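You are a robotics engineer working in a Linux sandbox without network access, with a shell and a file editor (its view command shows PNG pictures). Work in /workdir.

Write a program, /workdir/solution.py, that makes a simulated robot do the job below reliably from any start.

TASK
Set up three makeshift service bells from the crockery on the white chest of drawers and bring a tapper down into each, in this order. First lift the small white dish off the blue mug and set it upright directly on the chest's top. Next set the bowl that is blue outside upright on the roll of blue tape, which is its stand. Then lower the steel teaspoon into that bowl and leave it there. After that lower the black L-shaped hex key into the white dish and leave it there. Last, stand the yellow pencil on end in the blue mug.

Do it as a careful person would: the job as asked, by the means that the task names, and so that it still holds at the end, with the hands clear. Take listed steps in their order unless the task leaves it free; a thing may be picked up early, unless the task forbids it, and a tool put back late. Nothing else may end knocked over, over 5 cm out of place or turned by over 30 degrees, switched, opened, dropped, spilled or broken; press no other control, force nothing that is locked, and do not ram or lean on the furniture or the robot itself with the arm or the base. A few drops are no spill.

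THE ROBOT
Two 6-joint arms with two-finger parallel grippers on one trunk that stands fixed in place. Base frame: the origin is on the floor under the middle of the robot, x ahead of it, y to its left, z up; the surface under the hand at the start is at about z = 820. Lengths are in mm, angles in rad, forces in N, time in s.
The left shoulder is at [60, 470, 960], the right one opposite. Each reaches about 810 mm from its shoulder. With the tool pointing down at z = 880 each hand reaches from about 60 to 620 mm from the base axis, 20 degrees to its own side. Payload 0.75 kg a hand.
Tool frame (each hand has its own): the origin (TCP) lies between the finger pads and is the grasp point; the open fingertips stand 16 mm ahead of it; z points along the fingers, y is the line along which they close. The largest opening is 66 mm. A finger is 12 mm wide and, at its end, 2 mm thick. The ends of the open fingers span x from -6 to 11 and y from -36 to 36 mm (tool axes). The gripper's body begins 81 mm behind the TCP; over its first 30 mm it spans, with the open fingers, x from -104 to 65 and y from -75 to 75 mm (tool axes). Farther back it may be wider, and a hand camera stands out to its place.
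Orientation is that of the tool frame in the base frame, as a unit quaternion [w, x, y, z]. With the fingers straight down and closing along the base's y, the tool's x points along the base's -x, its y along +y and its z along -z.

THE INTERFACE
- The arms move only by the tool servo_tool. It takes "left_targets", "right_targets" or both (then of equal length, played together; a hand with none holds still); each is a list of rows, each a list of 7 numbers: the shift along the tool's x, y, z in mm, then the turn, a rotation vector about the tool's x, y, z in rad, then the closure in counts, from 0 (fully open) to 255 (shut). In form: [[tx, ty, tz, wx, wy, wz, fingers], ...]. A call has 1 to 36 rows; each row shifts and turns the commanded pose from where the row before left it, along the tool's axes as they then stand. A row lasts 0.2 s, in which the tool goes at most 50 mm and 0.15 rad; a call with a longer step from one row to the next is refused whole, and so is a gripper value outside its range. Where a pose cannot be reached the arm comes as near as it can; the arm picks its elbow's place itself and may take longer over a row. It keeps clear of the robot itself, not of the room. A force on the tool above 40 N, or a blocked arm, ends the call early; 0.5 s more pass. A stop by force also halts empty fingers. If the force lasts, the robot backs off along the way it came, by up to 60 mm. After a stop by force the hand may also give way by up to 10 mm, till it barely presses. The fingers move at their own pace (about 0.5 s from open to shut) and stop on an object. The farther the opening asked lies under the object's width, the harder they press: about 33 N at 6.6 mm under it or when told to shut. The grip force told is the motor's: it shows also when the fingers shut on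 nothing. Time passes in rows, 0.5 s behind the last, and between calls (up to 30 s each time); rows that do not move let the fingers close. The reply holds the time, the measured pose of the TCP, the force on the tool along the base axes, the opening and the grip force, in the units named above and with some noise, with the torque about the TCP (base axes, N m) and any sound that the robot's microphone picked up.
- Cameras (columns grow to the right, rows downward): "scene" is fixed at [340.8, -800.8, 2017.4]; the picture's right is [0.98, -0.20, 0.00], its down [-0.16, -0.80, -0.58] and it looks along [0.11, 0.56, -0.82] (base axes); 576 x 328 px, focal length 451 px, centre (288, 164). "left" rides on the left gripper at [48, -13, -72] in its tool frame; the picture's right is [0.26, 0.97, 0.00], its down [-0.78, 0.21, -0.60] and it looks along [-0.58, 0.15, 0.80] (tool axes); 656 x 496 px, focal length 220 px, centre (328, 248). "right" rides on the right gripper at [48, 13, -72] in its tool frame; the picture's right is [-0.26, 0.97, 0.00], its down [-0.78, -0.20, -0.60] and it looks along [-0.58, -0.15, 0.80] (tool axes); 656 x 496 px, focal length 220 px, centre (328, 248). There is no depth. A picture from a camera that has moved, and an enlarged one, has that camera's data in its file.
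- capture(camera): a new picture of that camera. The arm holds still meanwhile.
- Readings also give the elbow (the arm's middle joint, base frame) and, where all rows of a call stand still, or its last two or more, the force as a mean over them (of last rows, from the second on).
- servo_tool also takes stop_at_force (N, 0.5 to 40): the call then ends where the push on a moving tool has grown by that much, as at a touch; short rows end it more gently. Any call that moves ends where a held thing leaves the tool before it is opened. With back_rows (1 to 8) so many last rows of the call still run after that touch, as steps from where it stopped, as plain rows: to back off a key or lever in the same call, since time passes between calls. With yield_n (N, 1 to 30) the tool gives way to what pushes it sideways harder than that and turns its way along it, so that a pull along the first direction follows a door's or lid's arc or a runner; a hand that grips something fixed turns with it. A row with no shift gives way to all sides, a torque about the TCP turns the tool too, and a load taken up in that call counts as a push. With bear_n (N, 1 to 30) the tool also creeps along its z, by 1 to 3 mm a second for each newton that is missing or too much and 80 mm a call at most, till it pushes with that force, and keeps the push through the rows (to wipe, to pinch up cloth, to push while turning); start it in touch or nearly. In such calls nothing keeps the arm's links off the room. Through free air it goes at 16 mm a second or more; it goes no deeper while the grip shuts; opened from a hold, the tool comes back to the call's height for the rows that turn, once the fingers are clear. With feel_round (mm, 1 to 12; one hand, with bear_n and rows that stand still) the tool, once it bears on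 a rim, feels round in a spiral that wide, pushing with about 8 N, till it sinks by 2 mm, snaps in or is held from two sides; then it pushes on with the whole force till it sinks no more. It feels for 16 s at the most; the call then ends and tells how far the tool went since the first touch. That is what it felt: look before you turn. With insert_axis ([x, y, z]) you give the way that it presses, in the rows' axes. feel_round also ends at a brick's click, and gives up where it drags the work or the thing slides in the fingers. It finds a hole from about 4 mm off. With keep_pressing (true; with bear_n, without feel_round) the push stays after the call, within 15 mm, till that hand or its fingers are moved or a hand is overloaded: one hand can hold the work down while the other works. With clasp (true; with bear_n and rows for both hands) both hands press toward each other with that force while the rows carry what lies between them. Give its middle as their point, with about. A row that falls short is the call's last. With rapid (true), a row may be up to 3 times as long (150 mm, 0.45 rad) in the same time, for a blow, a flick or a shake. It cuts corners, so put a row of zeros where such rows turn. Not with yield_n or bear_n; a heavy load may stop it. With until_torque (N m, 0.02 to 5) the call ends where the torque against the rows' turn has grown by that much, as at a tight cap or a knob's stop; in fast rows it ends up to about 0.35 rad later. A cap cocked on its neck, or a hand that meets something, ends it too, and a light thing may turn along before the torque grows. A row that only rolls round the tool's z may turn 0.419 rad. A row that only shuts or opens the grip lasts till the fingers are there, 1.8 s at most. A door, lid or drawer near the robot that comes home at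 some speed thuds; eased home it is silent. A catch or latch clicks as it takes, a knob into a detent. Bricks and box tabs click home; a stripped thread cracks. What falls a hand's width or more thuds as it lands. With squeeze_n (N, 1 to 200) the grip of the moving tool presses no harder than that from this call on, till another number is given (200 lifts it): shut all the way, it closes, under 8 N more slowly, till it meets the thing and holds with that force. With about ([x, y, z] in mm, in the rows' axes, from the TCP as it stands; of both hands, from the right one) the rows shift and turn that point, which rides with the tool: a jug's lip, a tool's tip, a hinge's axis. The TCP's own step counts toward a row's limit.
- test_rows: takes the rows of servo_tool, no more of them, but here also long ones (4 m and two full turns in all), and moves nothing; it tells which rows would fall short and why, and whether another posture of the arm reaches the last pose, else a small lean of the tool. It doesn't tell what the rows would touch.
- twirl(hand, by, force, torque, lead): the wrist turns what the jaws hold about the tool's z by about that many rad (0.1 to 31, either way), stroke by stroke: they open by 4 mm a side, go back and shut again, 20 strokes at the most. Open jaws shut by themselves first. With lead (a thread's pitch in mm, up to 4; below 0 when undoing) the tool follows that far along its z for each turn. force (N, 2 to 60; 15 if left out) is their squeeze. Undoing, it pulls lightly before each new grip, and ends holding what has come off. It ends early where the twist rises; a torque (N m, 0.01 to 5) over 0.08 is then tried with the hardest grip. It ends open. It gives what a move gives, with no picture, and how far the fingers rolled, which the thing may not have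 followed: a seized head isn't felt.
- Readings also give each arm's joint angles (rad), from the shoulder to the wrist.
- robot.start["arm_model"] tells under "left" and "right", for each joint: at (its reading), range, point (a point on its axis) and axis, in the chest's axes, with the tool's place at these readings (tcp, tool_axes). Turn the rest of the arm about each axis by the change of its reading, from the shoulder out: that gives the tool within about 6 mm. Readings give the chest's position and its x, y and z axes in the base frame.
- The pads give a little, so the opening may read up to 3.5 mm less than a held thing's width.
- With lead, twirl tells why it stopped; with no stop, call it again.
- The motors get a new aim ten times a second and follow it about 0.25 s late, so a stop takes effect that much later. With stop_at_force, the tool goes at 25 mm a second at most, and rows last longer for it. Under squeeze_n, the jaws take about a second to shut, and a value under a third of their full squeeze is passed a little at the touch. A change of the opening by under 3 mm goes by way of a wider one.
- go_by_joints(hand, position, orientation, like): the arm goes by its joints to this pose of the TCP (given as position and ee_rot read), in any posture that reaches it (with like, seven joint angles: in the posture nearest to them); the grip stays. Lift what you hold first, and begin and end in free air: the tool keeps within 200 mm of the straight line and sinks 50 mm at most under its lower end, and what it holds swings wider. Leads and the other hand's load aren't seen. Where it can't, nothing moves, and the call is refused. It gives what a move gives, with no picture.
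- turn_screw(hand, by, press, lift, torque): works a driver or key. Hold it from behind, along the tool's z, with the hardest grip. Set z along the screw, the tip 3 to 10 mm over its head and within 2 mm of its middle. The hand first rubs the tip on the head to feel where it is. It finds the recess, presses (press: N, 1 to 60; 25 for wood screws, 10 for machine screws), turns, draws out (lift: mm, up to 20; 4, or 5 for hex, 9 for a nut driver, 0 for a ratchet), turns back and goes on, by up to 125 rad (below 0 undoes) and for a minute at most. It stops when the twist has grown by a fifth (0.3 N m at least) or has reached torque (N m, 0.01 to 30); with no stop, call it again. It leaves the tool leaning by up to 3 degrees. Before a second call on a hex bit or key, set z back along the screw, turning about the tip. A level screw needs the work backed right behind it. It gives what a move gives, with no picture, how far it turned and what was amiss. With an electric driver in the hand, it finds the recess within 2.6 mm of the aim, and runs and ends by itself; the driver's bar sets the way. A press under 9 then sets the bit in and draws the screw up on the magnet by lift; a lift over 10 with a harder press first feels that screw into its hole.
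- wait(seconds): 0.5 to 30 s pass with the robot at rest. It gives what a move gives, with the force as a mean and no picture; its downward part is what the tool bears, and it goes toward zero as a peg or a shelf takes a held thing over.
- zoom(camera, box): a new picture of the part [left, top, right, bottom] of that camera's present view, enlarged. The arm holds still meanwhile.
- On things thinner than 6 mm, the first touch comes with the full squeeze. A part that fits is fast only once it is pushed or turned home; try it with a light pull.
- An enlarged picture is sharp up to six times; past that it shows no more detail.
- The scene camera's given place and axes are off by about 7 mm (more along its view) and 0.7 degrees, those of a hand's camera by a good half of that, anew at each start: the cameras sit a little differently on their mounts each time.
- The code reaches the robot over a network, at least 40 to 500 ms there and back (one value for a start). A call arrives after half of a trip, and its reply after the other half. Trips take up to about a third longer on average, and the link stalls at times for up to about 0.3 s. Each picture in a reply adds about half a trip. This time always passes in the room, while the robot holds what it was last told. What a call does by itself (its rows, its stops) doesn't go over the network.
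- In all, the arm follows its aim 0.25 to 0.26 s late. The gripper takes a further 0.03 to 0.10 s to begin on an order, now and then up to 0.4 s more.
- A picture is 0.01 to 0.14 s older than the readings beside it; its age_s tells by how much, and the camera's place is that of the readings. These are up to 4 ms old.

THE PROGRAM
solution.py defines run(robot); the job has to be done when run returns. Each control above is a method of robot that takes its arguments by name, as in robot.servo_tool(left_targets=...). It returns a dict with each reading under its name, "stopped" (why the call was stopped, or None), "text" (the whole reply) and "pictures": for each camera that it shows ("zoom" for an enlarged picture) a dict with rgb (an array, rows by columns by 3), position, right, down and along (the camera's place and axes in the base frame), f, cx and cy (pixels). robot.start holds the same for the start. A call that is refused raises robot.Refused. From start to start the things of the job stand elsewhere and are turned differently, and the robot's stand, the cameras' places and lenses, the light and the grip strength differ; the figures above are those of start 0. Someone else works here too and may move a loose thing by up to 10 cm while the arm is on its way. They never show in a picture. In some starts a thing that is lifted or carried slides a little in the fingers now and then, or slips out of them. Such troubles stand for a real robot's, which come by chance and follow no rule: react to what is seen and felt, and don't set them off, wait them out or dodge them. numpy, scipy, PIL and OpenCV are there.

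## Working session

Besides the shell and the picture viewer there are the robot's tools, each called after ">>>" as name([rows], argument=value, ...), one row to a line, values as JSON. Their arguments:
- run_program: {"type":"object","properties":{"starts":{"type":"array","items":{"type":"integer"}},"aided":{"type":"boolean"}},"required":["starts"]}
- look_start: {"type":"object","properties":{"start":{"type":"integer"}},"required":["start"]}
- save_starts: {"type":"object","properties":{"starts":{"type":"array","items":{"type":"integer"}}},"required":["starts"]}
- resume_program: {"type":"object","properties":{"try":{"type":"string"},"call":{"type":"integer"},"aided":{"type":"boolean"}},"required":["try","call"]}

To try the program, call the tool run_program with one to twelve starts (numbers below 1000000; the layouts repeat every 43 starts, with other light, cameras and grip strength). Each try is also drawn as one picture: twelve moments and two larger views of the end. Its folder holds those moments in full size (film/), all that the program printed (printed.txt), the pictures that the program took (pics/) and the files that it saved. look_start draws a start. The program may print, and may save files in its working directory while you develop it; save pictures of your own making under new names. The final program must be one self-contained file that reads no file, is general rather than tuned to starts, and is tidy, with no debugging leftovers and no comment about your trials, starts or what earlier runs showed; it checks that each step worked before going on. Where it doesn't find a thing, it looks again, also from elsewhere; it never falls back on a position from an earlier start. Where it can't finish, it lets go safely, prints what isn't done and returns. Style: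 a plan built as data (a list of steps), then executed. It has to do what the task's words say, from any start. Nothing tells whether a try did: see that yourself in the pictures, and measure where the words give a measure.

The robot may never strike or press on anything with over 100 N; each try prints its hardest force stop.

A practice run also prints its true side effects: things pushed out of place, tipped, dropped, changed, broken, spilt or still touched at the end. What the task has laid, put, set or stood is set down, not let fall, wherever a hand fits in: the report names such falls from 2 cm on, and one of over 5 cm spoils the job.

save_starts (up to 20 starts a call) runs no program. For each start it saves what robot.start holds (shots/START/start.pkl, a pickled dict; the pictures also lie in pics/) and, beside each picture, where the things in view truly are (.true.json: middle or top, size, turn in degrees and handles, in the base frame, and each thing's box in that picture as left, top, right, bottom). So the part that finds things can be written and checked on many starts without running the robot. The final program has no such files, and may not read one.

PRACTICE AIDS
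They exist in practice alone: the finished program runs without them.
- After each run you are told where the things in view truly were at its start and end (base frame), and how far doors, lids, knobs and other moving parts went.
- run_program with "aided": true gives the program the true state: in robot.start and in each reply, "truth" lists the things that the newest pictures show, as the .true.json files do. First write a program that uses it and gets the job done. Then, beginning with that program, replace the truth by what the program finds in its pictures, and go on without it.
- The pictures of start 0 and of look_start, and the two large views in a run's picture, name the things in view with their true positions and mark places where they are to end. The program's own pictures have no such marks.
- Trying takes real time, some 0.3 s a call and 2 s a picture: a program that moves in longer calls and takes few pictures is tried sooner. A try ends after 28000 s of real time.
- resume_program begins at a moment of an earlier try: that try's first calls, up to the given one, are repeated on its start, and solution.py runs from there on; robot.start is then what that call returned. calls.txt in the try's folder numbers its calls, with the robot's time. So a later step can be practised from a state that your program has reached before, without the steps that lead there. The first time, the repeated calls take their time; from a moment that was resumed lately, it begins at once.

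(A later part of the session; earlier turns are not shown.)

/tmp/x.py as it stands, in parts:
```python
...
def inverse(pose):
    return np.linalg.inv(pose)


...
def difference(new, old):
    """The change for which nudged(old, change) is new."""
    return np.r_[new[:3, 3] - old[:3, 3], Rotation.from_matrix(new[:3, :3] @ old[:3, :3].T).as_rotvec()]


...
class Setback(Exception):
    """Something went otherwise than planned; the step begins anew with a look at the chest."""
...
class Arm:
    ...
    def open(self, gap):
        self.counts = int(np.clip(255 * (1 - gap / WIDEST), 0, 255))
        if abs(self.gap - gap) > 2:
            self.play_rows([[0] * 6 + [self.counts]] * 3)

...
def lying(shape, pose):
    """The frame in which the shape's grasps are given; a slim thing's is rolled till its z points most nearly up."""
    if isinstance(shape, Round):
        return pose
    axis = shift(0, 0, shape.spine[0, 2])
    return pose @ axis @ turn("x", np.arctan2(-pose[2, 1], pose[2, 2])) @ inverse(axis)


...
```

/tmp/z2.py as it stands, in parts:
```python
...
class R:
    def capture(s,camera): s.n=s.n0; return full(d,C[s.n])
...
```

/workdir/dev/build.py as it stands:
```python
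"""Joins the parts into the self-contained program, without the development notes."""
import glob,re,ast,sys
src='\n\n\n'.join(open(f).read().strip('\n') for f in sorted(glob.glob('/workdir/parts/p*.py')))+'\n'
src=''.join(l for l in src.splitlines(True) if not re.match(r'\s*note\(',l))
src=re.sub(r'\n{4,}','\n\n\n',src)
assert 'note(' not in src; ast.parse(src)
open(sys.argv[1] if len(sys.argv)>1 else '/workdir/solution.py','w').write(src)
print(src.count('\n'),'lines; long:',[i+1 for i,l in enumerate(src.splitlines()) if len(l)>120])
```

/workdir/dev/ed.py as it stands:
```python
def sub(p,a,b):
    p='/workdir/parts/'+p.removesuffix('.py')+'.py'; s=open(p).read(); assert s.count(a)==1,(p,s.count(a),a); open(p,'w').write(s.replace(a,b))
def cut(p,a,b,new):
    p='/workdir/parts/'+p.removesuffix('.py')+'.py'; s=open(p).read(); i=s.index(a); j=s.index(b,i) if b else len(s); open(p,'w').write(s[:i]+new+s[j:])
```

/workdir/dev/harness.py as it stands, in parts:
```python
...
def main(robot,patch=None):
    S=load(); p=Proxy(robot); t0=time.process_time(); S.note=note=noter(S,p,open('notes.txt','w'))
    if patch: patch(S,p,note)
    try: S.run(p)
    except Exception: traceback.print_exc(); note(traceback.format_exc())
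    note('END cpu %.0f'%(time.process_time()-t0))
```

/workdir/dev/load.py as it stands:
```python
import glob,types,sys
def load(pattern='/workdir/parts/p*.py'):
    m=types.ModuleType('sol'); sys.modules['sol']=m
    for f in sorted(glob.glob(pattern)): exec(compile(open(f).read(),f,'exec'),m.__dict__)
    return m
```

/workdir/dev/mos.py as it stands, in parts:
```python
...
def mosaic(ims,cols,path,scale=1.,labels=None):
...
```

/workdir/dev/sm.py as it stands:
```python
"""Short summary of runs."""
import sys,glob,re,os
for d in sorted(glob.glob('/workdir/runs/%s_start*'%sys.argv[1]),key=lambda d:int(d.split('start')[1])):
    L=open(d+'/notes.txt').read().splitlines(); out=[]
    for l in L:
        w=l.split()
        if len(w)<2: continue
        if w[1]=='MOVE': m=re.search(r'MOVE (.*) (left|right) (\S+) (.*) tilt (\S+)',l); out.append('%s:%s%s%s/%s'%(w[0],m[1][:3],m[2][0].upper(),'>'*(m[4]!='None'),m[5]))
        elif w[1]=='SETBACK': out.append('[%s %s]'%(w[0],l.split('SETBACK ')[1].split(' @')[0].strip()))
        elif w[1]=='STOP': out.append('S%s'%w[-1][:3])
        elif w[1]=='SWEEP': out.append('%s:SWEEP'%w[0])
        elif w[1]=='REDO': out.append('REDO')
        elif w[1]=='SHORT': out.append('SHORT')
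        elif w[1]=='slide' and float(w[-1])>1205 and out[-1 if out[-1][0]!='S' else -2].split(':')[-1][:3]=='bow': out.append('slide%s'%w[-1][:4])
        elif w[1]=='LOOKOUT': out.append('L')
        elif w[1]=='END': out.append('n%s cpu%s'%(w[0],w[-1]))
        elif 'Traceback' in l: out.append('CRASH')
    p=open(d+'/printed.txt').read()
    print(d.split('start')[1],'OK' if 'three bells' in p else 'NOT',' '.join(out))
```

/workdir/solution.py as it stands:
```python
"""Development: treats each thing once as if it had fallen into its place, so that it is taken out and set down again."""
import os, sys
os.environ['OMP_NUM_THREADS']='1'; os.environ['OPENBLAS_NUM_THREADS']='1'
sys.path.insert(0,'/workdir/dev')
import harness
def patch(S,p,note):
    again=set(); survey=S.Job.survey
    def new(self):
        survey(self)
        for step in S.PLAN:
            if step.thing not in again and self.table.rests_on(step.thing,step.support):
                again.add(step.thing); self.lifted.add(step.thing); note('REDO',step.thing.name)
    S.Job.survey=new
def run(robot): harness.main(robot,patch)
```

```bash
cd /workdir && awk '/REDO pencil/{p=1} p' runs/038_start148/notes.txt | grep -v "locate\|TRUTH" | cut -c1-200; grep -n "MOVE pencil" -A6 runs/038_start148/notes.txt | head -20 | cut -c1-200
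```

```text
 427 REDO pencil 
 427 MOVE pencil right 0.7 None tilt 64 
 432 find pencil 1.00/0.33/1.50 [ 2.7 10.9 -2.3  2.5 -1.   0.1]  @ [ 469 -272] z[827 999] y-53 t90
 440 find pencil 0.88/0.33/1.22 [ 21.7 -12.7  -7.   30.3  19.7   9.1]  @ [ 491 -277] z[827 971] y-24 t124
 440 SETBACK the pencil is not where it was  @ [ 491 -277] z[827 971] y-24 t124
 448 map mug 0.97 dish 0.91 bowl 0.99 tape? 0.61 bott 0.94 
 448 map penc? 0.93 hex  1.00 spoo 0.79 
 448 MAP mug [ 472 -275  820] t0 | bott [471 313 820] t0 | dish [495 -90 821] t1 | bowl [413 117 837] t1 | spoo [436 140 879] t33 | hex  [ 478 -103  837] t15 | tape [413 116 820] t0 | penc [ 499 -278 
 448 MOVE pencil right 0.7 None tilt 33 
 450 find pencil 0.81/0.45/2.04 [-5.3 -1.5 -1.9 -0.8  3.9  1.5]  @ [ 490 -277] z[826 971] y-23 t124
 454 find pencil 0.89/0.69/1.50 [  -0.6    0.     2.4  -72.5 -160.3    3.4]  @ [ 490 -277] z[826 971] y-23 t124
 454 SETBACK the pencil is not where it was  @ [ 490 -277] z[826 971] y-23 t124
 460 map mug 0.97 dish 0.91 bowl 0.99 tape? 0.63 bott 0.94 
 460 map penc 0.90 hex  1.00 spoo 0.80 
 460 MAP mug [ 472 -275  820] t0 | bott [471 313 820] t0 | dish [495 -90 821] t1 | bowl [413 117 836] t1 | spoo [436 140 879] t33 | hex  [ 478 -103  837] t15 | penc [ 487 -274  895] t126 | tape [413 1
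 460 MOVE pencil right 1.1 None tilt 29 
 462 find pencil 0.92/0.92/1.30 [  9.7  -5.2  -5.1  72.5 160.8  -2.9]  @ [ 490 -277] z[826 971] y-23 t124
 462 SETBACK the pencil is not where it was  @ [ 490 -277] z[826 971] y-23 t124
 468 map mug 0.97 dish 0.91 bowl 0.99 tape? 0.61 bott 0.94 
 468 map penc 0.95 hex  1.00 spoo 0.81 
 468 MAP mug [ 472 -275  820] t0 | bott [471 313 820] t0 | dish [495 -90 821] t1 | bowl [413 117 836] t1 | spoo [436 141 879] t33 | hex  [ 478 -102  837] t15 | penc [ 507 -276  890] t62 | tape [413 11
 468 MOVE pencil right 1.3 None tilt 62 
 470 find pencil 0.92/1.00/2.20 [ 1.9 -9.9 -1.3 -6.3 -3.5  2.1]  @ [ 490 -277] z[826 971] y-23 t124
 472 find pencil 0.90/1.00/2.06 [ 2.1  0.1 -0.7 -1.4 -3.1  0. ]  @ [ 490 -277] z[826 971] y-23 t124
 476 descend [ 3.3 -2.9] [-0.8 -0.4 -2.9 -0.   0.3 -0.3] 
 480 no touch [ 6.1  6.2  3.   2.2 -1.2] 
 481 shut 5.6 [-0.7  1.2 -1.2  0.  -0.2  0.3]  @ [ 489 -277] z[826 973] y-21 t114
 481 slide [0. 0. 0.] 862.8147946313309 
 485 find mug 0.62/0.41/0.64 [10.1  4.5  0.  -0.   0.  -0. ]  @ [ 458 -266] z[ 973 1133] y-27 t108
 489 find mug 0.98/0.95/0.98 [-0.  -0.   0.1 -0.   0.  -0. ]  @ [ 457 -266] z[ 972 1133] y-27 t108
 498 descend [102.5  76.7  52.9  26.7   7.8   0.9] [-0.3  0.4  0.9 -0.2  0.2  0.1] 
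 508 no touch [ 13.9  11.5   5.3   1.9  -0.4  -6.1 -10.5 -13.  -15.4 -18.7 -22.1] 
 508 release [ -0.8  -0.3 -22.1  -0.1   0.1   0.1]  @ [ 438 -259] z[879 962] y-27 t133
 516 map mug 0.97 dish 0.90 bowl 0.99 tape? 0.58 bott 0.94 
 516 map penc? 0.79 hex  1.00 spoo 0.78 
 516 MAP mug [ 472 -275  820] t0 | bott [471 313 820] t0 | dish [495 -90 821] t1 | bowl [413 117 836] t1 | spoo [436 140 879] t33 | hex  [ 478 -102  836] t15 | tape [413 116 820] t0 | penc [ 419 -219 
 516 SWEEP right [ 411.3 -226.6  834.5] [ 421.8 -167.5  834.5] tilt 25 
 518 find pencil 0.64/0.92/1.50 [ 1.2 -1.   0.   0.   0.  -0.6]  @ [ 381 -230] z[818 930] y-26 t107
 526 touch [10.7  3.  -0.4 -0.3] 
 539 map mug 0.99 dish 0.89 bowl 0.99 tape? 0.58 bott 0.94 
 539 map penc? 0.89 hex  1.00 spoo 0.80 
 539 MAP mug [ 472 -276  820] t0 | bott [471 313 820] t0 | dish [495 -90 822] t1 | bowl [413 117 836] t1 | spoo [436 140 880] t33 | hex  [ 478 -102  836] t15 | tape [413 116 820] t0 | penc [ 350 -229 
 539 MOVE pencil right 0.7 None tilt 25 
 542 find pencil 0.89/0.94/1.50 [12.  -8.  -0.1  0.   0.  -0.4]  @ [ 350 -229] z[818 829] y-32 t126
 544 find pencil 0.88/0.88/1.30 [ 9.6 -5.7 -0.1 -0.  -0.   0.1]  @ [ 350 -229] z[818 829] y-32 t126
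 547 descend [ 6.5 -0.6] [ 0.3 -0.5 -0.6  0.2 -0.5  0.2] 
 551 touch [ 8.4  3.  -0.4 -2.1 -2.1] 
 553 shut 5.6 [-0.5  0.1 -1.7 -0.   0.1 -0.1]  @ [ 350 -229] z[820 831] y-33 t141
 553 slide [0. 0. 0.] 731.6422373114194 
 557 find mug 0.99/0.38/0.51 [ 2.1 -0.1 -0.  -0.   0.  -0. ]  @ [ 475 -278] z[ 981 1153] y176 t89
 561 find mug 0.48/0.95/0.50 [ 0.8  0.1  0.   0.   0.  -0. ]  @ [ 476 -279] z[ 981 1153] y170 t89
 562 ASIDE 
 563 find mug 0.00/0.00/0.00 [0. 0. 0. 0. 0. 0.]  @ [ 335 -358] z[1007 1179] y113 t90
 567 find mug 0.89/1.00/0.71 [ 1.1  0.3  0.   0.  -0.   0. ]  @ [ 334 -358] z[1007 1179] y113 t89
 569 find mug 0.99/0.37/0.50 [ 0.6 -0.2  0.  -0.   0.  -0. ]  @ [ 475 -278] z[ 977 1149] y-162 t89
 573 find mug 0.50/0.95/0.50 [-0.2 -0.2  0.   0.   0.  -0. ]  @ [ 475 -277] z[ 977 1150] y-174 t89
 581 descend [101.5  78.2  53.5  28.    7.6   0.1] [ 0.1  0.5  0.1 -0.1 -0.1 -0.1] 
 594 no touch [ 13.1  10.9   5.7   4.4   2.6  -0.1  -3.9  -8.4 -10.6 -11.8 -14.4 -16.5 -18.1 -21.3] 
 594 release [ -0.3  -0.5 -21.3  -0.3   0.1  -0.1]  @ [ 474 -279] z[ 829 1001] y-150 t90
 604 map mug 0.95 dish 0.86 bowl 0.99 tape? 0.58 bott 0.94 
 604 map penc? 0.77 hex  1.00 spoo 0.79 
 604 MAP mug [ 473 -276  820] t0 | bott [471 313 820] t0 | dish [495 -90 822] t1 | bowl [413 117 836] t1 | spoo [436 140 880] t33 | hex  [ 478 -102  836] t15 | tape [413 116 820] t0 | penc [ 481 -303 
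 604 END cpu 172 
188: 353 MOVE pencil right 0.7 None tilt 25 
189- 356 locate 0.89 [-0.6  0.2  0.1  2.1  0.1 -0.3] [ 5.1 -6.3  2.4] 
190- 356 find pencil 1.00/1.00/2.25 [ 0.5 -0.5  0.3 -0.  -0.  -0.2]  @ [ 353 -265] z[820 828] y134 t0
191- 358 locate 0.46 [-0.6  0.3  0.3  2.1 -0.1 -0.2] [ 5.1 -6.3  4.2] 
192- 358 find pencil 1.00/0.70/2.25 [-3.5 98.5  0.4  0.2  0.2 -0.2]  @ [ 349 -167] z[820 828] y134 t0
193- 358 SETBACK the pencil is not where it was  @ [ 349 -167] z[820 828] y134 t0
194- 364 map mug 0.99 dish 0.91 bowl 0.99 tape? 0.61 bott 0.94 
--
198: 364 MOVE pencil right 0.7 None tilt 25 
199- 366 locate 0.85 [-0.9 -0.1  0.2  2.6 -0.4 -0.7] [ 6.7 -8.3  4.1] 
200- 366 find pencil 1.00/1.00/1.99 [ 1.8 -1.9  0.1 -0.  -0.  -0.1]  @ [ 349 -167] z[820 828] y134 t0
201- 368 locate 0.83 [-0.9 -0.1  0.3  2.7 -0.5 -0.8] [ 7.1 -8.2  4.8] 
202- 368 find pencil 0.94/1.00/2.06 [-0.1  0.1  0.3 -0.1 -0.1 -0. ]  @ [ 349 -167] z[820 828] y134 t0
203- 371 descend [3.3 0.1] [-0.2 -0.5  0.1 -0.4  0.1  0.2] 
204- 377 touch [9.1 7.8 6.  3.5 0.9 0.8 0.6] 
--
228: 427 MOVE pencil right 0.7 None tilt 64 
229- 432 locate 0.73 [-0.4 -0.4  1.2  2.2 -0.1 -1.1] [ 6.6 -2.7  1.7] 
230- 432 find pencil 1.00/0.33/1.50 [ 2.7 10.9 -2.3  2.5 -1.   0.1]  @ [ 469 -272] z[827 999] y-53 t90
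231- 440 locate 0.98 [-0.5 -0.3  1.1  1.6  0.5 -0.2] [ 4.4 -3.5  1.4] 
```

```bash
cd /workdir && python - <<'E'
import sys; sys.path.insert(0,'dev')
from ed import sub
sub('p9_job','''        if np.linalg.norm(difference(things[shape], expected) * [1, 1, 1, 60, 60, 60]) > 25:
            raise Setback(f"the {shape.name} is not where it was")
        return lying(shape, things[shape]) @ inverse(lying(shape, expected))
''','''        now, before = lying(shape, things[shape]), lying(shape, expected)
        if np.linalg.norm(difference(now, before) * [1, 1, 1, 60, 60, 60]) > 25:
            raise Setback(f"the {shape.name} is not where it was")
        return now @ inverse(before)
''')
E
cat dev/resume.py; sed -n 20,30p runs/037_start147/calls.txt
```

```text
"""Rebuilds the job's state at a call of an earlier run, for resumed tries."""
import numpy as np, types
from rp import calls, full
def job_at(S,px,runs):
    d,C=calls(runs[0][0]); now=px.start; px.start=full(d,C[0]); job=S.Job(px); px.start=now
    for run,upto in runs:
      for n,name,kw,r in calls(run)[1][1:upto+1]:
        if name!='servo_tool': continue
        a=job.arms[0 if 'left_targets' in kw else 1]; a.take_reading(r); P=a.chain(a.aim)[-1]
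        for t in kw[a.hand+'_targets']: P=P@S.nudged(np.eye(4),np.array(t[:6]))
        a.aim=a.angles if r['stopped'] else a.solve(P); a.counts=t[6]
    for a in job.arms:
        r=px.go_by_joints(hand=a.hand,position=now[a.hand+'_position'],orientation=now[a.hand+'_ee_rot']); a.take_reading(now); a.aim=a.looked_from=a.angles; a.take_reading(r)
    return job
def patch(runs,body=None):
    def p(S,px,note):
        job=job_at(S,px,runs); S.Job.__new__=lambda cls,robot:job; S.Job.__init__=lambda s,robot:None
        if body: S.Job.run=lambda job:body(S,px,note,job) or []
    return p
20 62.0 s servo_tool
21 62.2 s capture
22 65.3 s servo_tool
23 66.7 s servo_tool
24 68.0 s servo_tool
25 71.5 s servo_tool
26 71.5 s capture
27 71.7 s zoom
28 71.8 s zoom
29 78.0 s servo_tool
30 82.6 s servo_tool
```

```bash
cd /workdir && cat > dev/exp_after_slip.py <<'E'
"""Development: goes on from a parked state just after the dish has slipped."""
import os, sys
os.environ['OMP_NUM_THREADS']='1'; os.environ['OPENBLAS_NUM_THREADS']='1'
sys.path.insert(0,'/workdir/dev')
import harness
def patch(S,p,note):
    r=p.wait(seconds=0.5)
    for h in('left','right'): r=p.go_by_joints(hand=h,position=r[h+'_position'],orientation=r[h+'_ee_rot'])
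    r=dict(r); r['pictures']={c:p.capture(camera=c)['pictures'][c] for c in('scene','left','right')}
    p.start=r
    init=S.Job.__init__
    def new(self,robot): init(self,robot); self.lifted.add(S.DISH)
    S.Job.__init__=new
def run(robot): harness.main(robot,patch)
E
cp dev/exp_after_slip.py solution.py
```

```text
(no output)
```

>>> resume_program(try="037_start147", call=25, aided=false)

```text
start 147: the program ran to its end; ended at 629 s after 358 calls; force stops 1, the hardest at 40 N; side effects: none; picture: runs/039_start147/film.png
truly, at the start (base frame, mm): small dish middle [520.0, -191.0, 926.0], turned 90.0 degrees; white chest top top [561.0, 100.0, 820.0], turned -90.0 degrees; cereal bowl middle [682.0, -122.0, 854.0], turned -13.0 degrees; masking tape middle [538.0, 174.0, 832.0], turned 11.0 degrees; teaspoon middle [384.0, 5.0, 827.0], turned -139.0 degrees; hex key middle [401.0, 123.0, 822.0], turned 142.0 degrees; pencil middle [400.0, -151.0, 824.0], turned 86.0 degrees; mug middle [520.0, -173.0, 867.0], turned 90.0 degrees; lid middle [520.0, 399.0, 1030.0], turned -110.0 degrees
truly, at the end (base frame, mm): small dish middle [610.0, -269.0, 831.0], turned 46.0 degrees; white chest top top [561.0, 100.0, 820.0], turned -90.0 degrees; cereal bowl middle [539.0, 173.0, 871.0], turned -14.0 degrees; masking tape middle [538.0, 172.0, 832.0], turned 11.0 degrees; teaspoon middle [557.0, 177.0, 886.0], turned -165.0 degrees; hex key middle [601.0, -279.0, 838.0], turned 45.0 degrees; pencil middle [535.0, -201.0, 898.0], turned 148.0 degrees; mug middle [520.0, -173.0, 867.0], turned 90.0 degrees
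truly, parts that move: top white chest drawer slides from 0 (shut) to 343 (open) mm: 0 at the start, 0 to 0 on the way, 0 at the end; second white chest drawer slides from 0 (shut) to 343 (open) mm: 0 at the start, 0 to 0 on the way, 0 at the end
Setback: the dish is not where it was.
Setback: the pencil has slipped from the fingers.
The three bells are set up, each with its tapper.
```

```bash
cd /workdir && python dev/sm.py 039; grep -B4 -A3 "STOP" runs/039_start147/notes.txt | cut -c1-210; python dev/build.py && cp solution.py bak/solution_fallback6.py; python -m pyflakes solution.py 2>&1 | head
```

```text
147 OK 9:disR>/17 [17 the dish is not where it was] 22:disR>/17 61:bowR>/23 slide1227 S580 111:bowL/18 156:spoL/0 203:hexL>/15 241:hexR/30 284:penR/25 [302 the pencil has slipped from the fingers] 308:penR/25 n358 cpu117
  68 find bowl 0.97/0.59/2.43 [-0.1 -0.1  0.1 -0.2  0.   0.1] 
  74 descend [25.9  2.4  3.2 -3.3] [-0.6 -0.7 -3.3 -0.2  0.3 -0.1] 
  75 shut 9.9 [ 0.  -1.1 -3.2  0.1  0.3 -0.3] 
  75 slide [-17.8   4.    0. ] 1227.8693913177763 
  76 STOP stopped in row 4 (right hand): the force on the tool passed its limit at 40 N (the reading 580.0559201323614 
  79 load bowl 0.61 0.33 [ 1.   0.7 -0.6  0.9 -0.6 -1. ] gap 9.8 
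  79 locate 0.76 [ 0.9  0.1  0.4 -4.6 -0.8  3.6] [-3.8  7.8  3.1] 
  89 load bowl 1.00 0.32 [ 0.3 -0.7  0.3  0.7 -0.  -0.2] gap 9.8 
1920 lines; long: []
python3.13: No module named pyflakes
```

>>> run_program(starts=[151,152,153,154,155,156,157,158,159,160,172,173], aided=false)

```text
start 151: the program ran to its end; ended at 822 s after 447 calls; force stops 0; side effects: none; picture: runs/040_start151/film.png
truly, at the start (base frame, mm): small dish middle [470.0, -199.0, 926.0], turned 90.0 degrees; white chest top top [511.0, 100.0, 820.0], turned -90.0 degrees; cereal bowl middle [648.0, -105.0, 854.0], turned 153.0 degrees; masking tape middle [564.0, 169.0, 832.0], turned -12.0 degrees; teaspoon middle [508.0, 6.0, 827.0], turned 90.0 degrees; hex key middle [395.0, 165.0, 822.0], turned 39.0 degrees; pencil middle [389.0, -214.0, 824.0], turned -107.0 degrees; mug middle [470.0, -181.0, 867.0], turned 90.0 degrees; lid middle [470.0, 391.0, 1030.0], turned -110.0 degrees; water bottle middle [470.0, 391.0, 926.0], turned -110.0 degrees
truly, at the end (base frame, mm): small dish middle [347.0, -94.0, 831.0], turned 88.0 degrees; white chest top top [511.0, 100.0, 820.0], turned -90.0 degrees; cereal bowl middle [566.0, 168.0, 871.0], turned 150.0 degrees; masking tape middle [566.0, 168.0, 832.0], turned -12.0 degrees; teaspoon middle [509.0, 226.0, 887.0], turned 144.0 degrees; hex key middle [356.0, -110.0, 839.0], turned 119.0 degrees; pencil middle [485.0, -212.0, 898.0], turned -42.0 degrees; mug middle [470.0, -182.0, 867.0], turned 89.0 degrees; lid middle [470.0, 391.0, 1030.0], turned -110.0 degrees
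truly, parts that move: top white chest drawer slides from 0 (shut) to 343 (open) mm: 0 at the start, 0 to 0 on the way, 0 at the end; second white chest drawer slides from 0 (shut) to 343 (open) mm: 0 at the start, 0 to 0 on the way, 0 at the end
Setback: the bowl has slid in the fingers.
Setback: the spoon has slipped from the fingers.
Setback: the spoon is not where it was.
Setback: the spoon has slipped from the fingers.
The three bells are set up, each with its tapper.

start 152: the program ran to its end; ended at 441 s after 236 calls; force stops 0; side effects: none; picture: runs/040_start152/film.png
truly, at the start (base frame, mm): small dish middle [470.0, -4.0, 926.0], turned 90.0 degrees; white chest top top [511.0, 300.0, 820.0], turned -90.0 degrees; cereal bowl middle [640.0, 122.0, 854.0], turned 4.0 degrees; masking tape middle [473.0, 343.0, 832.0], turned 161.0 degrees; teaspoon middle [431.0, 138.0, 827.0], turned 9.0 degrees; hex key middle [325.0, 375.0, 822.0], turned -89.0 degrees; pencil middle [400.0, -14.0, 824.0], turned -97.0 degrees; mug middle [470.0, 14.0, 867.0], turned 90.0 degrees; lid middle [470.0, 586.0, 1030.0], turned -110.0 degrees
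truly, at the end (base frame, mm): small dish middle [369.0, 227.0, 831.0], turned 95.0 degrees; white chest top top [511.0, 300.0, 820.0], turned -90.0 degrees; cereal bowl middle [474.0, 342.0, 871.0], turned 1.0 degrees; masking tape middle [474.0, 342.0, 832.0], turned 161.0 degrees; teaspoon middle [448.0, 336.0, 882.0], turned 17.0 degrees; hex key middle [370.0, 240.0, 838.0], turned -90.0 degrees; pencil middle [510.0, -92.0, 913.0], turned 31.0 degrees; mug middle [511.0, -75.0, 867.0], turned 89.0 degrees
truly, parts that move: top white chest drawer slides from 0 (shut) to 343 (open) mm: 0 at the start, 0 to 0 on the way, 0 at the end; second white chest drawer slides from 0 (shut) to 343 (open) mm: 0 at the start, 0 to 0 on the way, 0 at the end
The three bells are set up, each with its tapper.

start 153: the program ran to its end; ended at 432 s after 269 calls; force stops 0; side effects: none; picture: runs/040_start153/film.png
truly, at the start (base frame, mm): small dish middle [564.0, -40.0, 926.0], turned 90.0 degrees; white chest top top [511.0, 200.0, 820.0], turned -90.0 degrees; cereal bowl middle [630.0, 128.0, 854.0], turned 92.0 degrees; masking tape middle [645.0, 351.0, 832.0], turned 46.0 degrees; teaspoon middle [332.0, 132.0, 827.0], turned -132.0 degrees; hex key middle [441.0, 254.0, 822.0], turned 3.0 degrees; pencil middle [397.0, -43.0, 824.0], turned -155.0 degrees; mug middle [564.0, -22.0, 867.0], turned 90.0 degrees; top white chest drawer middle [445.0, 200.0, 696.0], slid to 0.0 (shut 0.0, open 343.0)
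truly, at the end (base frame, mm): small dish middle [403.0, 58.0, 831.0], turned 95.0 degrees; white chest top top [511.0, 200.0, 820.0], turned -90.0 degrees; cereal bowl middle [646.0, 350.0, 870.0], turned 95.0 degrees; masking tape middle [647.0, 351.0, 832.0], turned 46.0 degrees; teaspoon middle [671.0, 357.0, 882.0], turned -165.0 degrees; hex key middle [389.0, 54.0, 838.0], turned 15.0 degrees; pencil middle [558.0, -40.0, 913.0], turned -51.0 degrees; mug middle [564.0, -22.0, 867.0], turned 90.0 degrees
truly, parts that move: top white chest drawer slides from 0 (shut) to 343 (open) mm: 0 at the start, 0 to 0 on the way, 0 at the end; second white chest drawer slides from 0 (shut) to 343 (open) mm: 0 at the start, 0 to 0 on the way, 0 at the end
Setback: the hex key doesn't show where it was.
The three bells are set up, each with its tapper.

start 154: the program ran to its end; ended at 419 s after 266 calls; force stops 0; side effects: none; picture: runs/040_start154/film.png
truly, at the start (base frame, mm): small dish middle [470.0, -223.0, 926.0], turned 90.0 degrees; white chest top top [511.0, 100.0, 820.0], turned -90.0 degrees; cereal bowl middle [576.0, -57.0, 854.0], turned -176.0 degrees; masking tape middle [545.0, 117.0, 832.0], turned 41.0 degrees; teaspoon middle [363.0, 14.0, 827.0], turned 6.0 degrees; hex key middle [401.0, 135.0, 822.0], turned 158.0 degrees; pencil middle [344.0, -167.0, 824.0], turned 102.0 degrees; mug middle [470.0, -205.0, 867.0], turned 90.0 degrees; lid middle [470.0, 367.0, 1030.0], turned -110.0 degrees; water bottle middle [470.0, 367.0, 926.0], turned -110.0 degrees
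truly, at the end (base frame, mm): small dish middle [410.0, -82.0, 831.0], turned 88.0 degrees; white chest top top [511.0, 100.0, 820.0], turned -90.0 degrees; cereal bowl middle [539.0, 125.0, 871.0], turned -172.0 degrees; masking tape middle [539.0, 125.0, 832.0], turned 42.0 degrees; teaspoon middle [553.0, 101.0, 883.0], turned 121.0 degrees; hex key middle [419.0, -93.0, 838.0], turned 137.0 degrees; pencil middle [474.0, -242.0, 899.0], turned -76.0 degrees; mug middle [470.0, -205.0, 867.0], turned 89.0 degrees; lid middle [470.0, 367.0, 1030.0], turned -110.0 degrees; water bottle middle [470.0, 367.0, 926.0], turned -110.0 degrees
truly, parts that move: top white chest drawer slides from 0 (shut) to 343 (open) mm: 0 at the start, 0 to 0 on the way, 0 at the end; second white chest drawer slides from 0 (shut) to 343 (open) mm: 0 at the start, 0 to 0 on the way, 0 at the end
The three bells are set up, each with its tapper.

start 155: the program ran to its end; ended at 467 s after 265 calls; force stops 0; side effects: none; picture: runs/040_start155/film.png
truly, at the start (base frame, mm): small dish middle [470.0, -261.0, 926.0], turned 90.0 degrees; white chest top top [511.0, 100.0, 820.0], turned -90.0 degrees; cereal bowl middle [622.0, -109.0, 854.0], turned 64.0 degrees; masking tape middle [595.0, 147.0, 832.0], turned 63.0 degrees; teaspoon middle [365.0, 57.0, 827.0], turned 179.0 degrees; hex key middle [404.0, 143.0, 822.0], turned 132.0 degrees; pencil middle [334.0, -160.0, 824.0], turned 62.0 degrees; mug middle [470.0, -243.0, 867.0], turned 90.0 degrees; lid middle [470.0, 329.0, 1030.0], turned -110.0 degrees; water bottle middle [470.0, 329.0, 926.0], turned -110.0 degrees
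truly, at the end (base frame, mm): small dish middle [507.0, 64.0, 831.0], turned 46.0 degrees; white chest top top [511.0, 100.0, 820.0], turned -90.0 degrees; cereal bowl middle [595.0, 148.0, 870.0], turned 73.0 degrees; masking tape middle [595.0, 147.0, 832.0], turned 63.0 degrees; teaspoon middle [620.0, 143.0, 883.0], turned 163.0 degrees; hex key middle [521.0, 62.0, 838.0], turned 180.0 degrees; pencil middle [478.0, -278.0, 897.0], turned 116.0 degrees; mug middle [471.0, -243.0, 867.0], turned 90.0 degrees; lid middle [470.0, 329.0, 1030.0], turned -110.0 degrees; water bottle middle [470.0, 329.0, 926.0], turned -110.0 degrees
truly, parts that move: top white chest drawer slides from 0 (shut) to 343 (open) mm: 0 at the start, 0 to 0 on the way, 0 at the end; second white chest drawer slides from 0 (shut) to 343 (open) mm: 0 at the start, 0 to 0 on the way, 0 at the end
The three bells are set up, each with its tapper.

start 156: the program ran to its end; ended at 430 s after 235 calls; force stops 0; side effects: none; picture: runs/040_start156/film.png
truly, at the start (base frame, mm): small dish middle [470.0, -81.0, 926.0], turned 90.0 degrees; white chest top top [511.0, 300.0, 820.0], turned -90.0 degrees; cereal bowl middle [530.0, 69.0, 854.0], turned 90.0 degrees; masking tape middle [669.0, 272.0, 832.0], turned -152.0 degrees; teaspoon middle [348.0, 178.0, 827.0], turned 92.0 degrees; hex key middle [439.0, 225.0, 822.0], turned -71.0 degrees; pencil middle [392.0, 5.0, 824.0], turned -99.0 degrees; mug middle [470.0, -63.0, 867.0], turned 90.0 degrees; lid middle [470.0, 509.0, 1030.0], turned -110.0 degrees; water bottle middle [470.0, 509.0, 926.0], turned -110.0 degrees
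truly, at the end (base frame, mm): small dish middle [359.0, 320.0, 831.0], turned 88.0 degrees; white chest top top [511.0, 300.0, 820.0], turned -90.0 degrees; cereal bowl middle [667.0, 273.0, 871.0], turned 93.0 degrees; masking tape middle [667.0, 273.0, 832.0], turned -152.0 degrees; teaspoon middle [685.0, 254.0, 883.0], turned 133.0 degrees; hex key middle [358.0, 334.0, 838.0], turned -75.0 degrees; pencil middle [488.0, -86.0, 898.0], turned 160.0 degrees; mug middle [470.0, -63.0, 867.0], turned 91.0 degrees
truly, parts that move: top white chest drawer slides from 0 (shut) to 343 (open) mm: 0 at the start, 0 to 0 on the way, 0 at the end; second white chest drawer slides from 0 (shut) to 343 (open) mm: 0 at the start, 0 to 0 on the way, 0 at the end
The three bells are set up, each with its tapper.

start 157: the program ran to its end; ended at 476 s after 275 calls; force stops 0; side effects: none; picture: runs/040_start157/film.png
truly, at the start (base frame, mm): small dish middle [553.0, -40.0, 926.0], turned 90.0 degrees; white chest top top [511.0, 200.0, 820.0], turned -90.0 degrees; cereal bowl middle [613.0, 110.0, 854.0], turned 90.0 degrees; masking tape middle [562.0, 297.0, 832.0], turned 105.0 degrees; teaspoon middle [336.0, 220.0, 827.0], turned -166.0 degrees; hex key middle [433.0, 388.0, 822.0], turned 107.0 degrees; pencil middle [430.0, 85.0, 824.0], turned -111.0 degrees; mug middle [553.0, -22.0, 867.0], turned 90.0 degrees
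truly, at the end (base frame, mm): small dish middle [368.0, -68.0, 831.0], turned 89.0 degrees; white chest top top [511.0, 200.0, 820.0], turned -90.0 degrees; cereal bowl middle [560.0, 296.0, 871.0], turned 90.0 degrees; masking tape middle [560.0, 296.0, 832.0], turned 104.0 degrees; teaspoon middle [586.0, 303.0, 883.0], turned -168.0 degrees; hex key middle [378.0, -77.0, 838.0], turned 135.0 degrees; pencil middle [571.0, -46.0, 897.0], turned 171.0 degrees; mug middle [553.0, -23.0, 867.0], turned 89.0 degrees
truly, parts that move: top white chest drawer slides from 0 (shut) to 343 (open) mm: 0 at the start, 0 to 0 on the way, 0 at the end; second white chest drawer slides from 0 (shut) to 343 (open) mm: 0 at the start, 0 to 0 on the way, 0 at the end
Setback: the hex key is not where it was.
The three bells are set up, each with its tapper.

start 158: the program ran to its end; ended at 408 s after 224 calls; force stops 0; side effects: none; picture: runs/040_start158/film.png
truly, at the start (base frame, mm): small dish middle [470.0, -110.0, 926.0], turned 90.0 degrees; white chest top top [511.0, 200.0, 820.0], turned -90.0 degrees; cereal bowl middle [614.0, 60.0, 854.0], turned -5.0 degrees; masking tape middle [636.0, 238.0, 832.0], turned 176.0 degrees; teaspoon middle [439.0, 41.0, 827.0], turned 49.0 degrees; hex key middle [365.0, 259.0, 822.0], turned -152.0 degrees; pencil middle [317.0, -54.0, 824.0], turned -107.0 degrees; mug middle [470.0, -92.0, 867.0], turned 90.0 degrees; lid middle [470.0, 480.0, 1030.0], turned -110.0 degrees; water bottle middle [470.0, 480.0, 926.0], turned -110.0 degrees
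truly, at the end (base frame, mm): small dish middle [368.0, 112.0, 831.0], turned 74.0 degrees; white chest top top [511.0, 200.0, 820.0], turned -90.0 degrees; cereal bowl middle [636.0, 238.0, 870.0], turned -6.0 degrees; masking tape middle [636.0, 238.0, 832.0], turned 176.0 degrees; teaspoon middle [647.0, 227.0, 886.0], turned 135.0 degrees; hex key middle [382.0, 117.0, 838.0], turned -150.0 degrees; pencil middle [484.0, -121.0, 898.0], turned 149.0 degrees; mug middle [469.0, -93.0, 867.0], turned 91.0 degrees
truly, parts that move: top white chest drawer slides from 0 (shut) to 343 (open) mm: 0 at the start, 0 to 0 on the way, 0 at the end; second white chest drawer slides from 0 (shut) to 343 (open) mm: 0 at the start, 0 to 0 on the way, 0 at the end
The three bells are set up, each with its tapper.

start 159: the program ran to its end; ended at 451 s after 249 calls; force stops 0; side effects: none; picture: runs/040_start159/film.png
truly, at the start (base frame, mm): small dish middle [470.0, -81.0, 926.0], turned 90.0 degrees; white chest top top [511.0, 100.0, 820.0], turned -90.0 degrees; cereal bowl middle [530.0, 69.0, 854.0], turned 90.0 degrees; masking tape middle [611.0, 327.0, 832.0], turned -146.0 degrees; teaspoon middle [416.0, 204.0, 827.0], turned 158.0 degrees; hex key middle [379.0, 383.0, 822.0], turned 107.0 degrees; pencil middle [320.0, -117.0, 824.0], turned -61.0 degrees; mug middle [470.0, -63.0, 867.0], turned 90.0 degrees; lid middle [470.0, 509.0, 1030.0], turned -110.0 degrees; water bottle middle [470.0, 509.0, 926.0], turned -110.0 degrees
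truly, at the end (base frame, mm): small dish middle [367.0, 12.0, 831.0], turned 88.0 degrees; white chest top top [511.0, 100.0, 820.0], turned -90.0 degrees; cereal bowl middle [612.0, 327.0, 870.0], turned 106.0 degrees; masking tape middle [612.0, 327.0, 832.0], turned -146.0 degrees; teaspoon middle [639.0, 319.0, 883.0], turned 166.0 degrees; hex key middle [371.0, 0.0, 838.0], turned 106.0 degrees; pencil middle [488.0, -86.0, 899.0], turned -18.0 degrees; mug middle [469.0, -63.0, 867.0], turned 90.0 degrees
truly, parts that move: top white chest drawer slides from 0 (shut) to 343 (open) mm: 0 at the start, 0 to 0 on the way, 0 at the end; second white chest drawer slides from 0 (shut) to 343 (open) mm: 0 at the start, 0 to 0 on the way, 0 at the end
Setback: the dish has slipped from the fingers.
Setback: the bowl is not where it was.
The three bells are set up, each with its tapper.

start 160: the program ran to its end; ended at 386 s after 252 calls; force stops 0; side effects: none; picture: runs/040_start160/film.png
truly, at the start (base frame, mm): small dish middle [470.0, -192.0, 926.0], turned 90.0 degrees; white chest top top [511.0, 200.0, 820.0], turned -90.0 degrees; cereal bowl middle [542.0, 4.0, 854.0], turned -85.0 degrees; masking tape middle [568.0, 223.0, 832.0], turned 100.0 degrees; teaspoon middle [339.0, 31.0, 827.0], turned 3.0 degrees; hex key middle [366.0, 229.0, 822.0], turned 180.0 degrees; pencil middle [360.0, -170.0, 824.0], turned -52.0 degrees; mug middle [470.0, -174.0, 867.0], turned 90.0 degrees; lid middle [470.0, 398.0, 1030.0], turned -110.0 degrees; water bottle middle [470.0, 398.0, 926.0], turned -110.0 degrees
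truly, at the end (base frame, mm): small dish middle [369.0, 121.0, 831.0], turned -180.0 degrees; white chest top top [511.0, 200.0, 820.0], turned -90.0 degrees; cereal bowl middle [568.0, 224.0, 870.0], turned -54.0 degrees; masking tape middle [567.0, 224.0, 832.0], turned 100.0 degrees; teaspoon middle [567.0, 198.0, 883.0], turned 87.0 degrees; hex key middle [384.0, 122.0, 838.0], turned -179.0 degrees; pencil middle [468.0, -173.0, 898.0], turned -79.0 degrees; mug middle [470.0, -174.0, 867.0], turned 90.0 degrees; lid middle [470.0, 398.0, 1030.0], turned -110.0 degrees
truly, parts that move: top white chest drawer slides from 0 (shut) to 343 (open) mm: 0 at the start, 0 to 0 on the way, 0 at the end; second white chest drawer slides from 0 (shut) to 343 (open) mm: 0 at the start, 0 to 0 on the way, 0 at the end
The three bells are set up, each with its tapper.

start 172: the program ran to its end; ended at 521 s after 272 calls; force stops 0; side effects: none; picture: runs/040_start172/film.png
truly, at the start (base frame, mm): small dish middle [470.0, -78.0, 926.0], turned 90.0 degrees; white chest top top [511.0, 100.0, 820.0], turned -90.0 degrees; cereal bowl middle [627.0, 67.0, 854.0], turned -57.0 degrees; masking tape middle [668.0, 280.0, 832.0], turned 43.0 degrees; teaspoon middle [393.0, 114.0, 827.0], turned 0.0 degrees; hex key middle [396.0, 225.0, 822.0], turned -124.0 degrees; pencil middle [408.0, 29.0, 824.0], turned -170.0 degrees; mug middle [470.0, -60.0, 867.0], turned 90.0 degrees
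truly, at the end (base frame, mm): small dish middle [358.0, -118.0, 831.0], turned 91.0 degrees; white chest top top [511.0, 100.0, 820.0], turned -90.0 degrees; cereal bowl middle [669.0, 280.0, 871.0], turned -52.0 degrees; masking tape middle [669.0, 281.0, 832.0], turned 44.0 degrees; teaspoon middle [688.0, 264.0, 883.0], turned 134.0 degrees; hex key middle [373.0, -127.0, 838.0], turned 149.0 degrees; pencil middle [478.0, -95.0, 899.0], turned -70.0 degrees; mug middle [469.0, -60.0, 867.0], turned 90.0 degrees
truly, parts that move: top white chest drawer slides from 0 (shut) to 343 (open) mm: 0 at the start, 0 to 0 on the way, 0 at the end; second white chest drawer slides from 0 (shut) to 343 (open) mm: 0 at the start, 0 to 0 on the way, 0 at the end
The three bells are set up, each with its tapper.

start 173: the program ran to its end; ended at 515 s after 279 calls; force stops 0; side effects: none; picture: runs/040_start173/film.png
truly, at the start (base frame, mm): small dish middle [528.0, -140.0, 926.0], turned 90.0 degrees; white chest top top [511.0, 100.0, 820.0], turned -90.0 degrees; cereal bowl middle [661.0, -92.0, 854.0], turned 177.0 degrees; masking tape middle [573.0, 277.0, 832.0], turned 88.0 degrees; teaspoon middle [343.0, 93.0, 827.0], turned 100.0 degrees; hex key middle [400.0, 283.0, 822.0], turned -150.0 degrees; pencil middle [297.0, -105.0, 824.0], turned 97.0 degrees; mug middle [528.0, -122.0, 867.0], turned 90.0 degrees; lid middle [528.0, 450.0, 1030.0], turned -110.0 degrees
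truly, at the end (base frame, mm): small dish middle [474.0, 50.0, 831.0], turned 120.0 degrees; white chest top top [511.0, 100.0, 820.0], turned -90.0 degrees; cereal bowl middle [574.0, 277.0, 871.0], turned -141.0 degrees; masking tape middle [574.0, 277.0, 832.0], turned 89.0 degrees; teaspoon middle [583.0, 253.0, 882.0], turned 105.0 degrees; hex key middle [487.0, 51.0, 838.0], turned 180.0 degrees; pencil middle [544.0, -147.0, 898.0], turned 162.0 degrees; mug middle [527.0, -122.0, 867.0], turned 90.0 degrees
truly, parts that move: top white chest drawer slides from 0 (shut) to 343 (open) mm: 0 at the start, 0 to 0 on the way, 0 at the end; second white chest drawer slides from 0 (shut) to 343 (open) mm: 0 at the start, 0 to 0 on the way, 0 at the end
The three bells are set up, each with its tapper.
```

View /workdir/runs/040_start151/film.png

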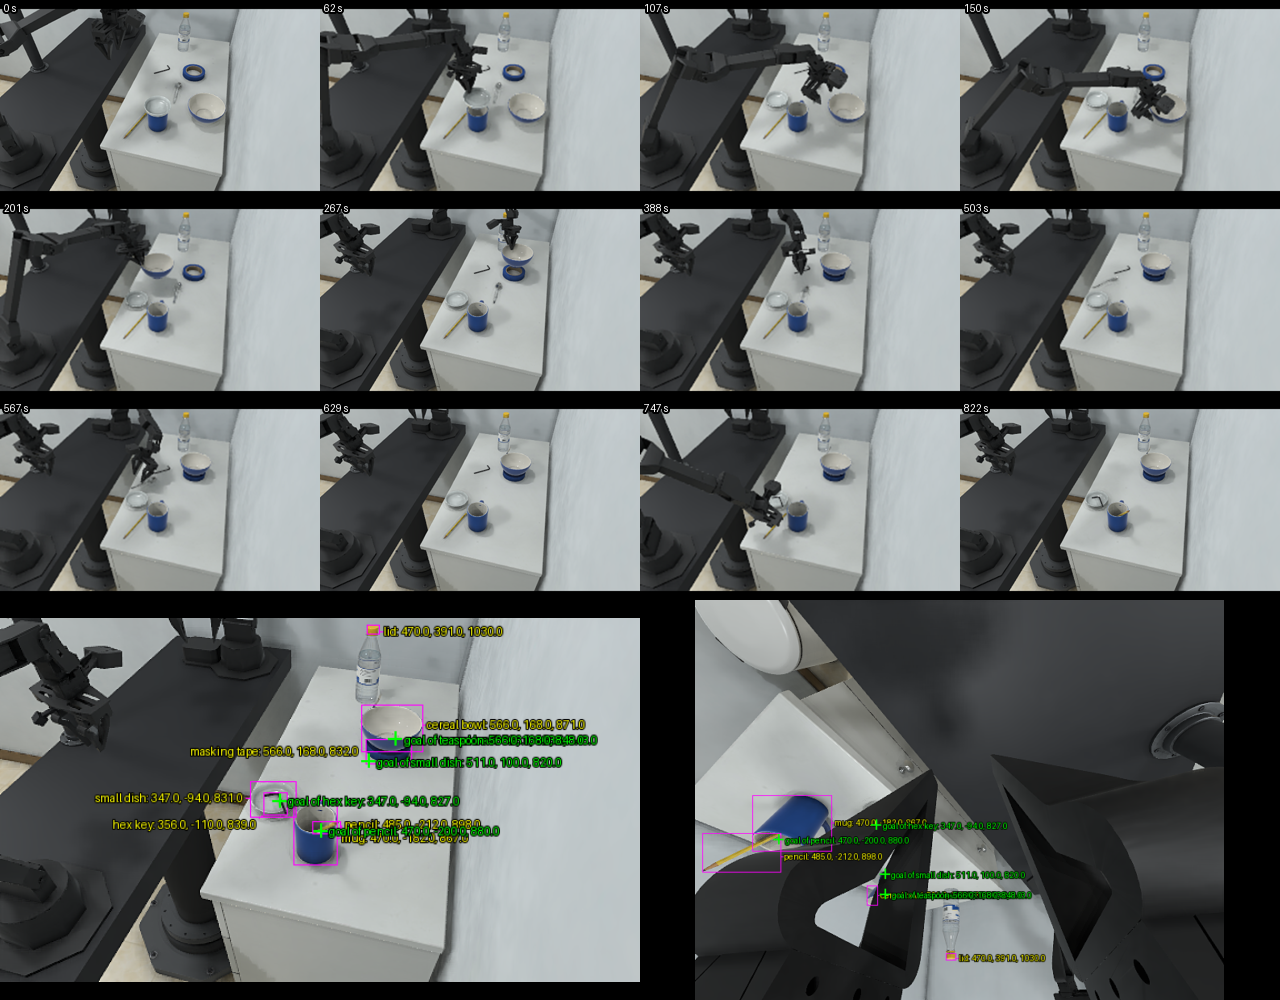

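```bash
cd /workdir && ls runs/040_start151/pics/*.png | xargs -n1 basename | tr '\n' ' '; cat dev/mos.py
```

```text
000_left.png 000_right.png 000_scene.png 006_scene.png 007_zoom.png 008_zoom.png 011_right.png 013_right.png 016_right.png 025_right.png 030_right.png 036_right.png 057_scene.png 058_zoom.png 059_zoom.png 065_right.png 069_right.png 082_right.png 086_right.png 090_right.png 109_scene.png 110_zoom.png 111_zoom.png 117_right.png 120_right.png 134_right.png 144_right.png 145_right.png 161_scene.png 162_zoom.png 163_zoom.png 166_left.png 168_left.png 170_left.png 178_left.png 180_left.png 181_scene.png 182_zoom.png 183_zoom.png 186_left.png 187_left.png 202_scene.png 203_zoom.png 204_zoom.png 210_left.png 212_left.png 226_left.png 234_scene.png 235_zoom.png 236_zoom.png 238_left.png 258_scene.png 259_zoom.png 260_zoom.png 265_left.png 269_left.png 284_left.png 291_left.png 292_left.png 306_scene.png 307_zoom.png 308_zoom.png 311_left.png 317_scene.png 318_zoom.png 319_zoom.png 321_left.png 324_left.png 339_scene.png 340_zoom.png 341_zoom.png 344_left.png 348_left.png 360_left.png 366_left.png 367_scene.png 368_zoom.png 369_zoom.png 372_left.png 373_left.png 386_scene.png 387_zoom.png 388_zoom.png 391_left.png 394_left.png 397_left.png 410_left.png 416_left.png 418_left.png 419_left.png 434_scene.png 435_zoom.png 436_zoom.png 439_left.png 443_right.png 445_right.png 459_right.png 462_right.png 463_scene.png 464_zoom.png 465_zoom.png 467_right.png 469_right.png 485_scene.png 486_zoom.png 487_zoom.png 489_left.png import cv2,numpy as np
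def mosaic(ims,cols,path,scale=1.,labels=None):
    h=max(i.shape[0] for i in ims); w=max(i.shape[1] for i in ims); out=[]
    for k,i in enumerate(ims):
        o=np.zeros((h,w,3),np.uint8); o[:i.shape[0],:i.shape[1]]=i[:,:,::-1] if i.ndim==3 else i[:,:,None]
        if scale!=1: o=cv2.resize(o,None,fx=scale,fy=scale,interpolation=cv2.INTER_AREA)
        cv2.putText(o,str(k if labels is None else labels[k]),(4,16),0,0.5,(0,0,255),1); out.append(o)
    while len(out)%cols: out.append(out[0]*0)
    cv2.imwrite(path,np.vstack([np.hstack(out[r:r+cols]) for r in range(0,len(out),cols)]))
```

```bash
cd /workdir && python - <<'E'
import sys; sys.path.insert(0,'dev')
from mos import mosaic; from PIL import Image; import numpy as np
n=['344_left','348_left','360_left','366_left','372_left','373_left','387_zoom','391_left','487_zoom']
ims=[np.array(Image.open(f'runs/040_start151/pics/{x}.png').convert('RGB')) for x in n]
print([i.shape for i in ims])
mosaic(ims,3,'out/s151.png',labels=n)
E
```

```text
[(496, 656, 3), (496, 656, 3), (496, 656, 3), (496, 656, 3), (496, 656, 3), (496, 656, 3), (328, 576, 3), (496, 656, 3), (328, 576, 3)]
```

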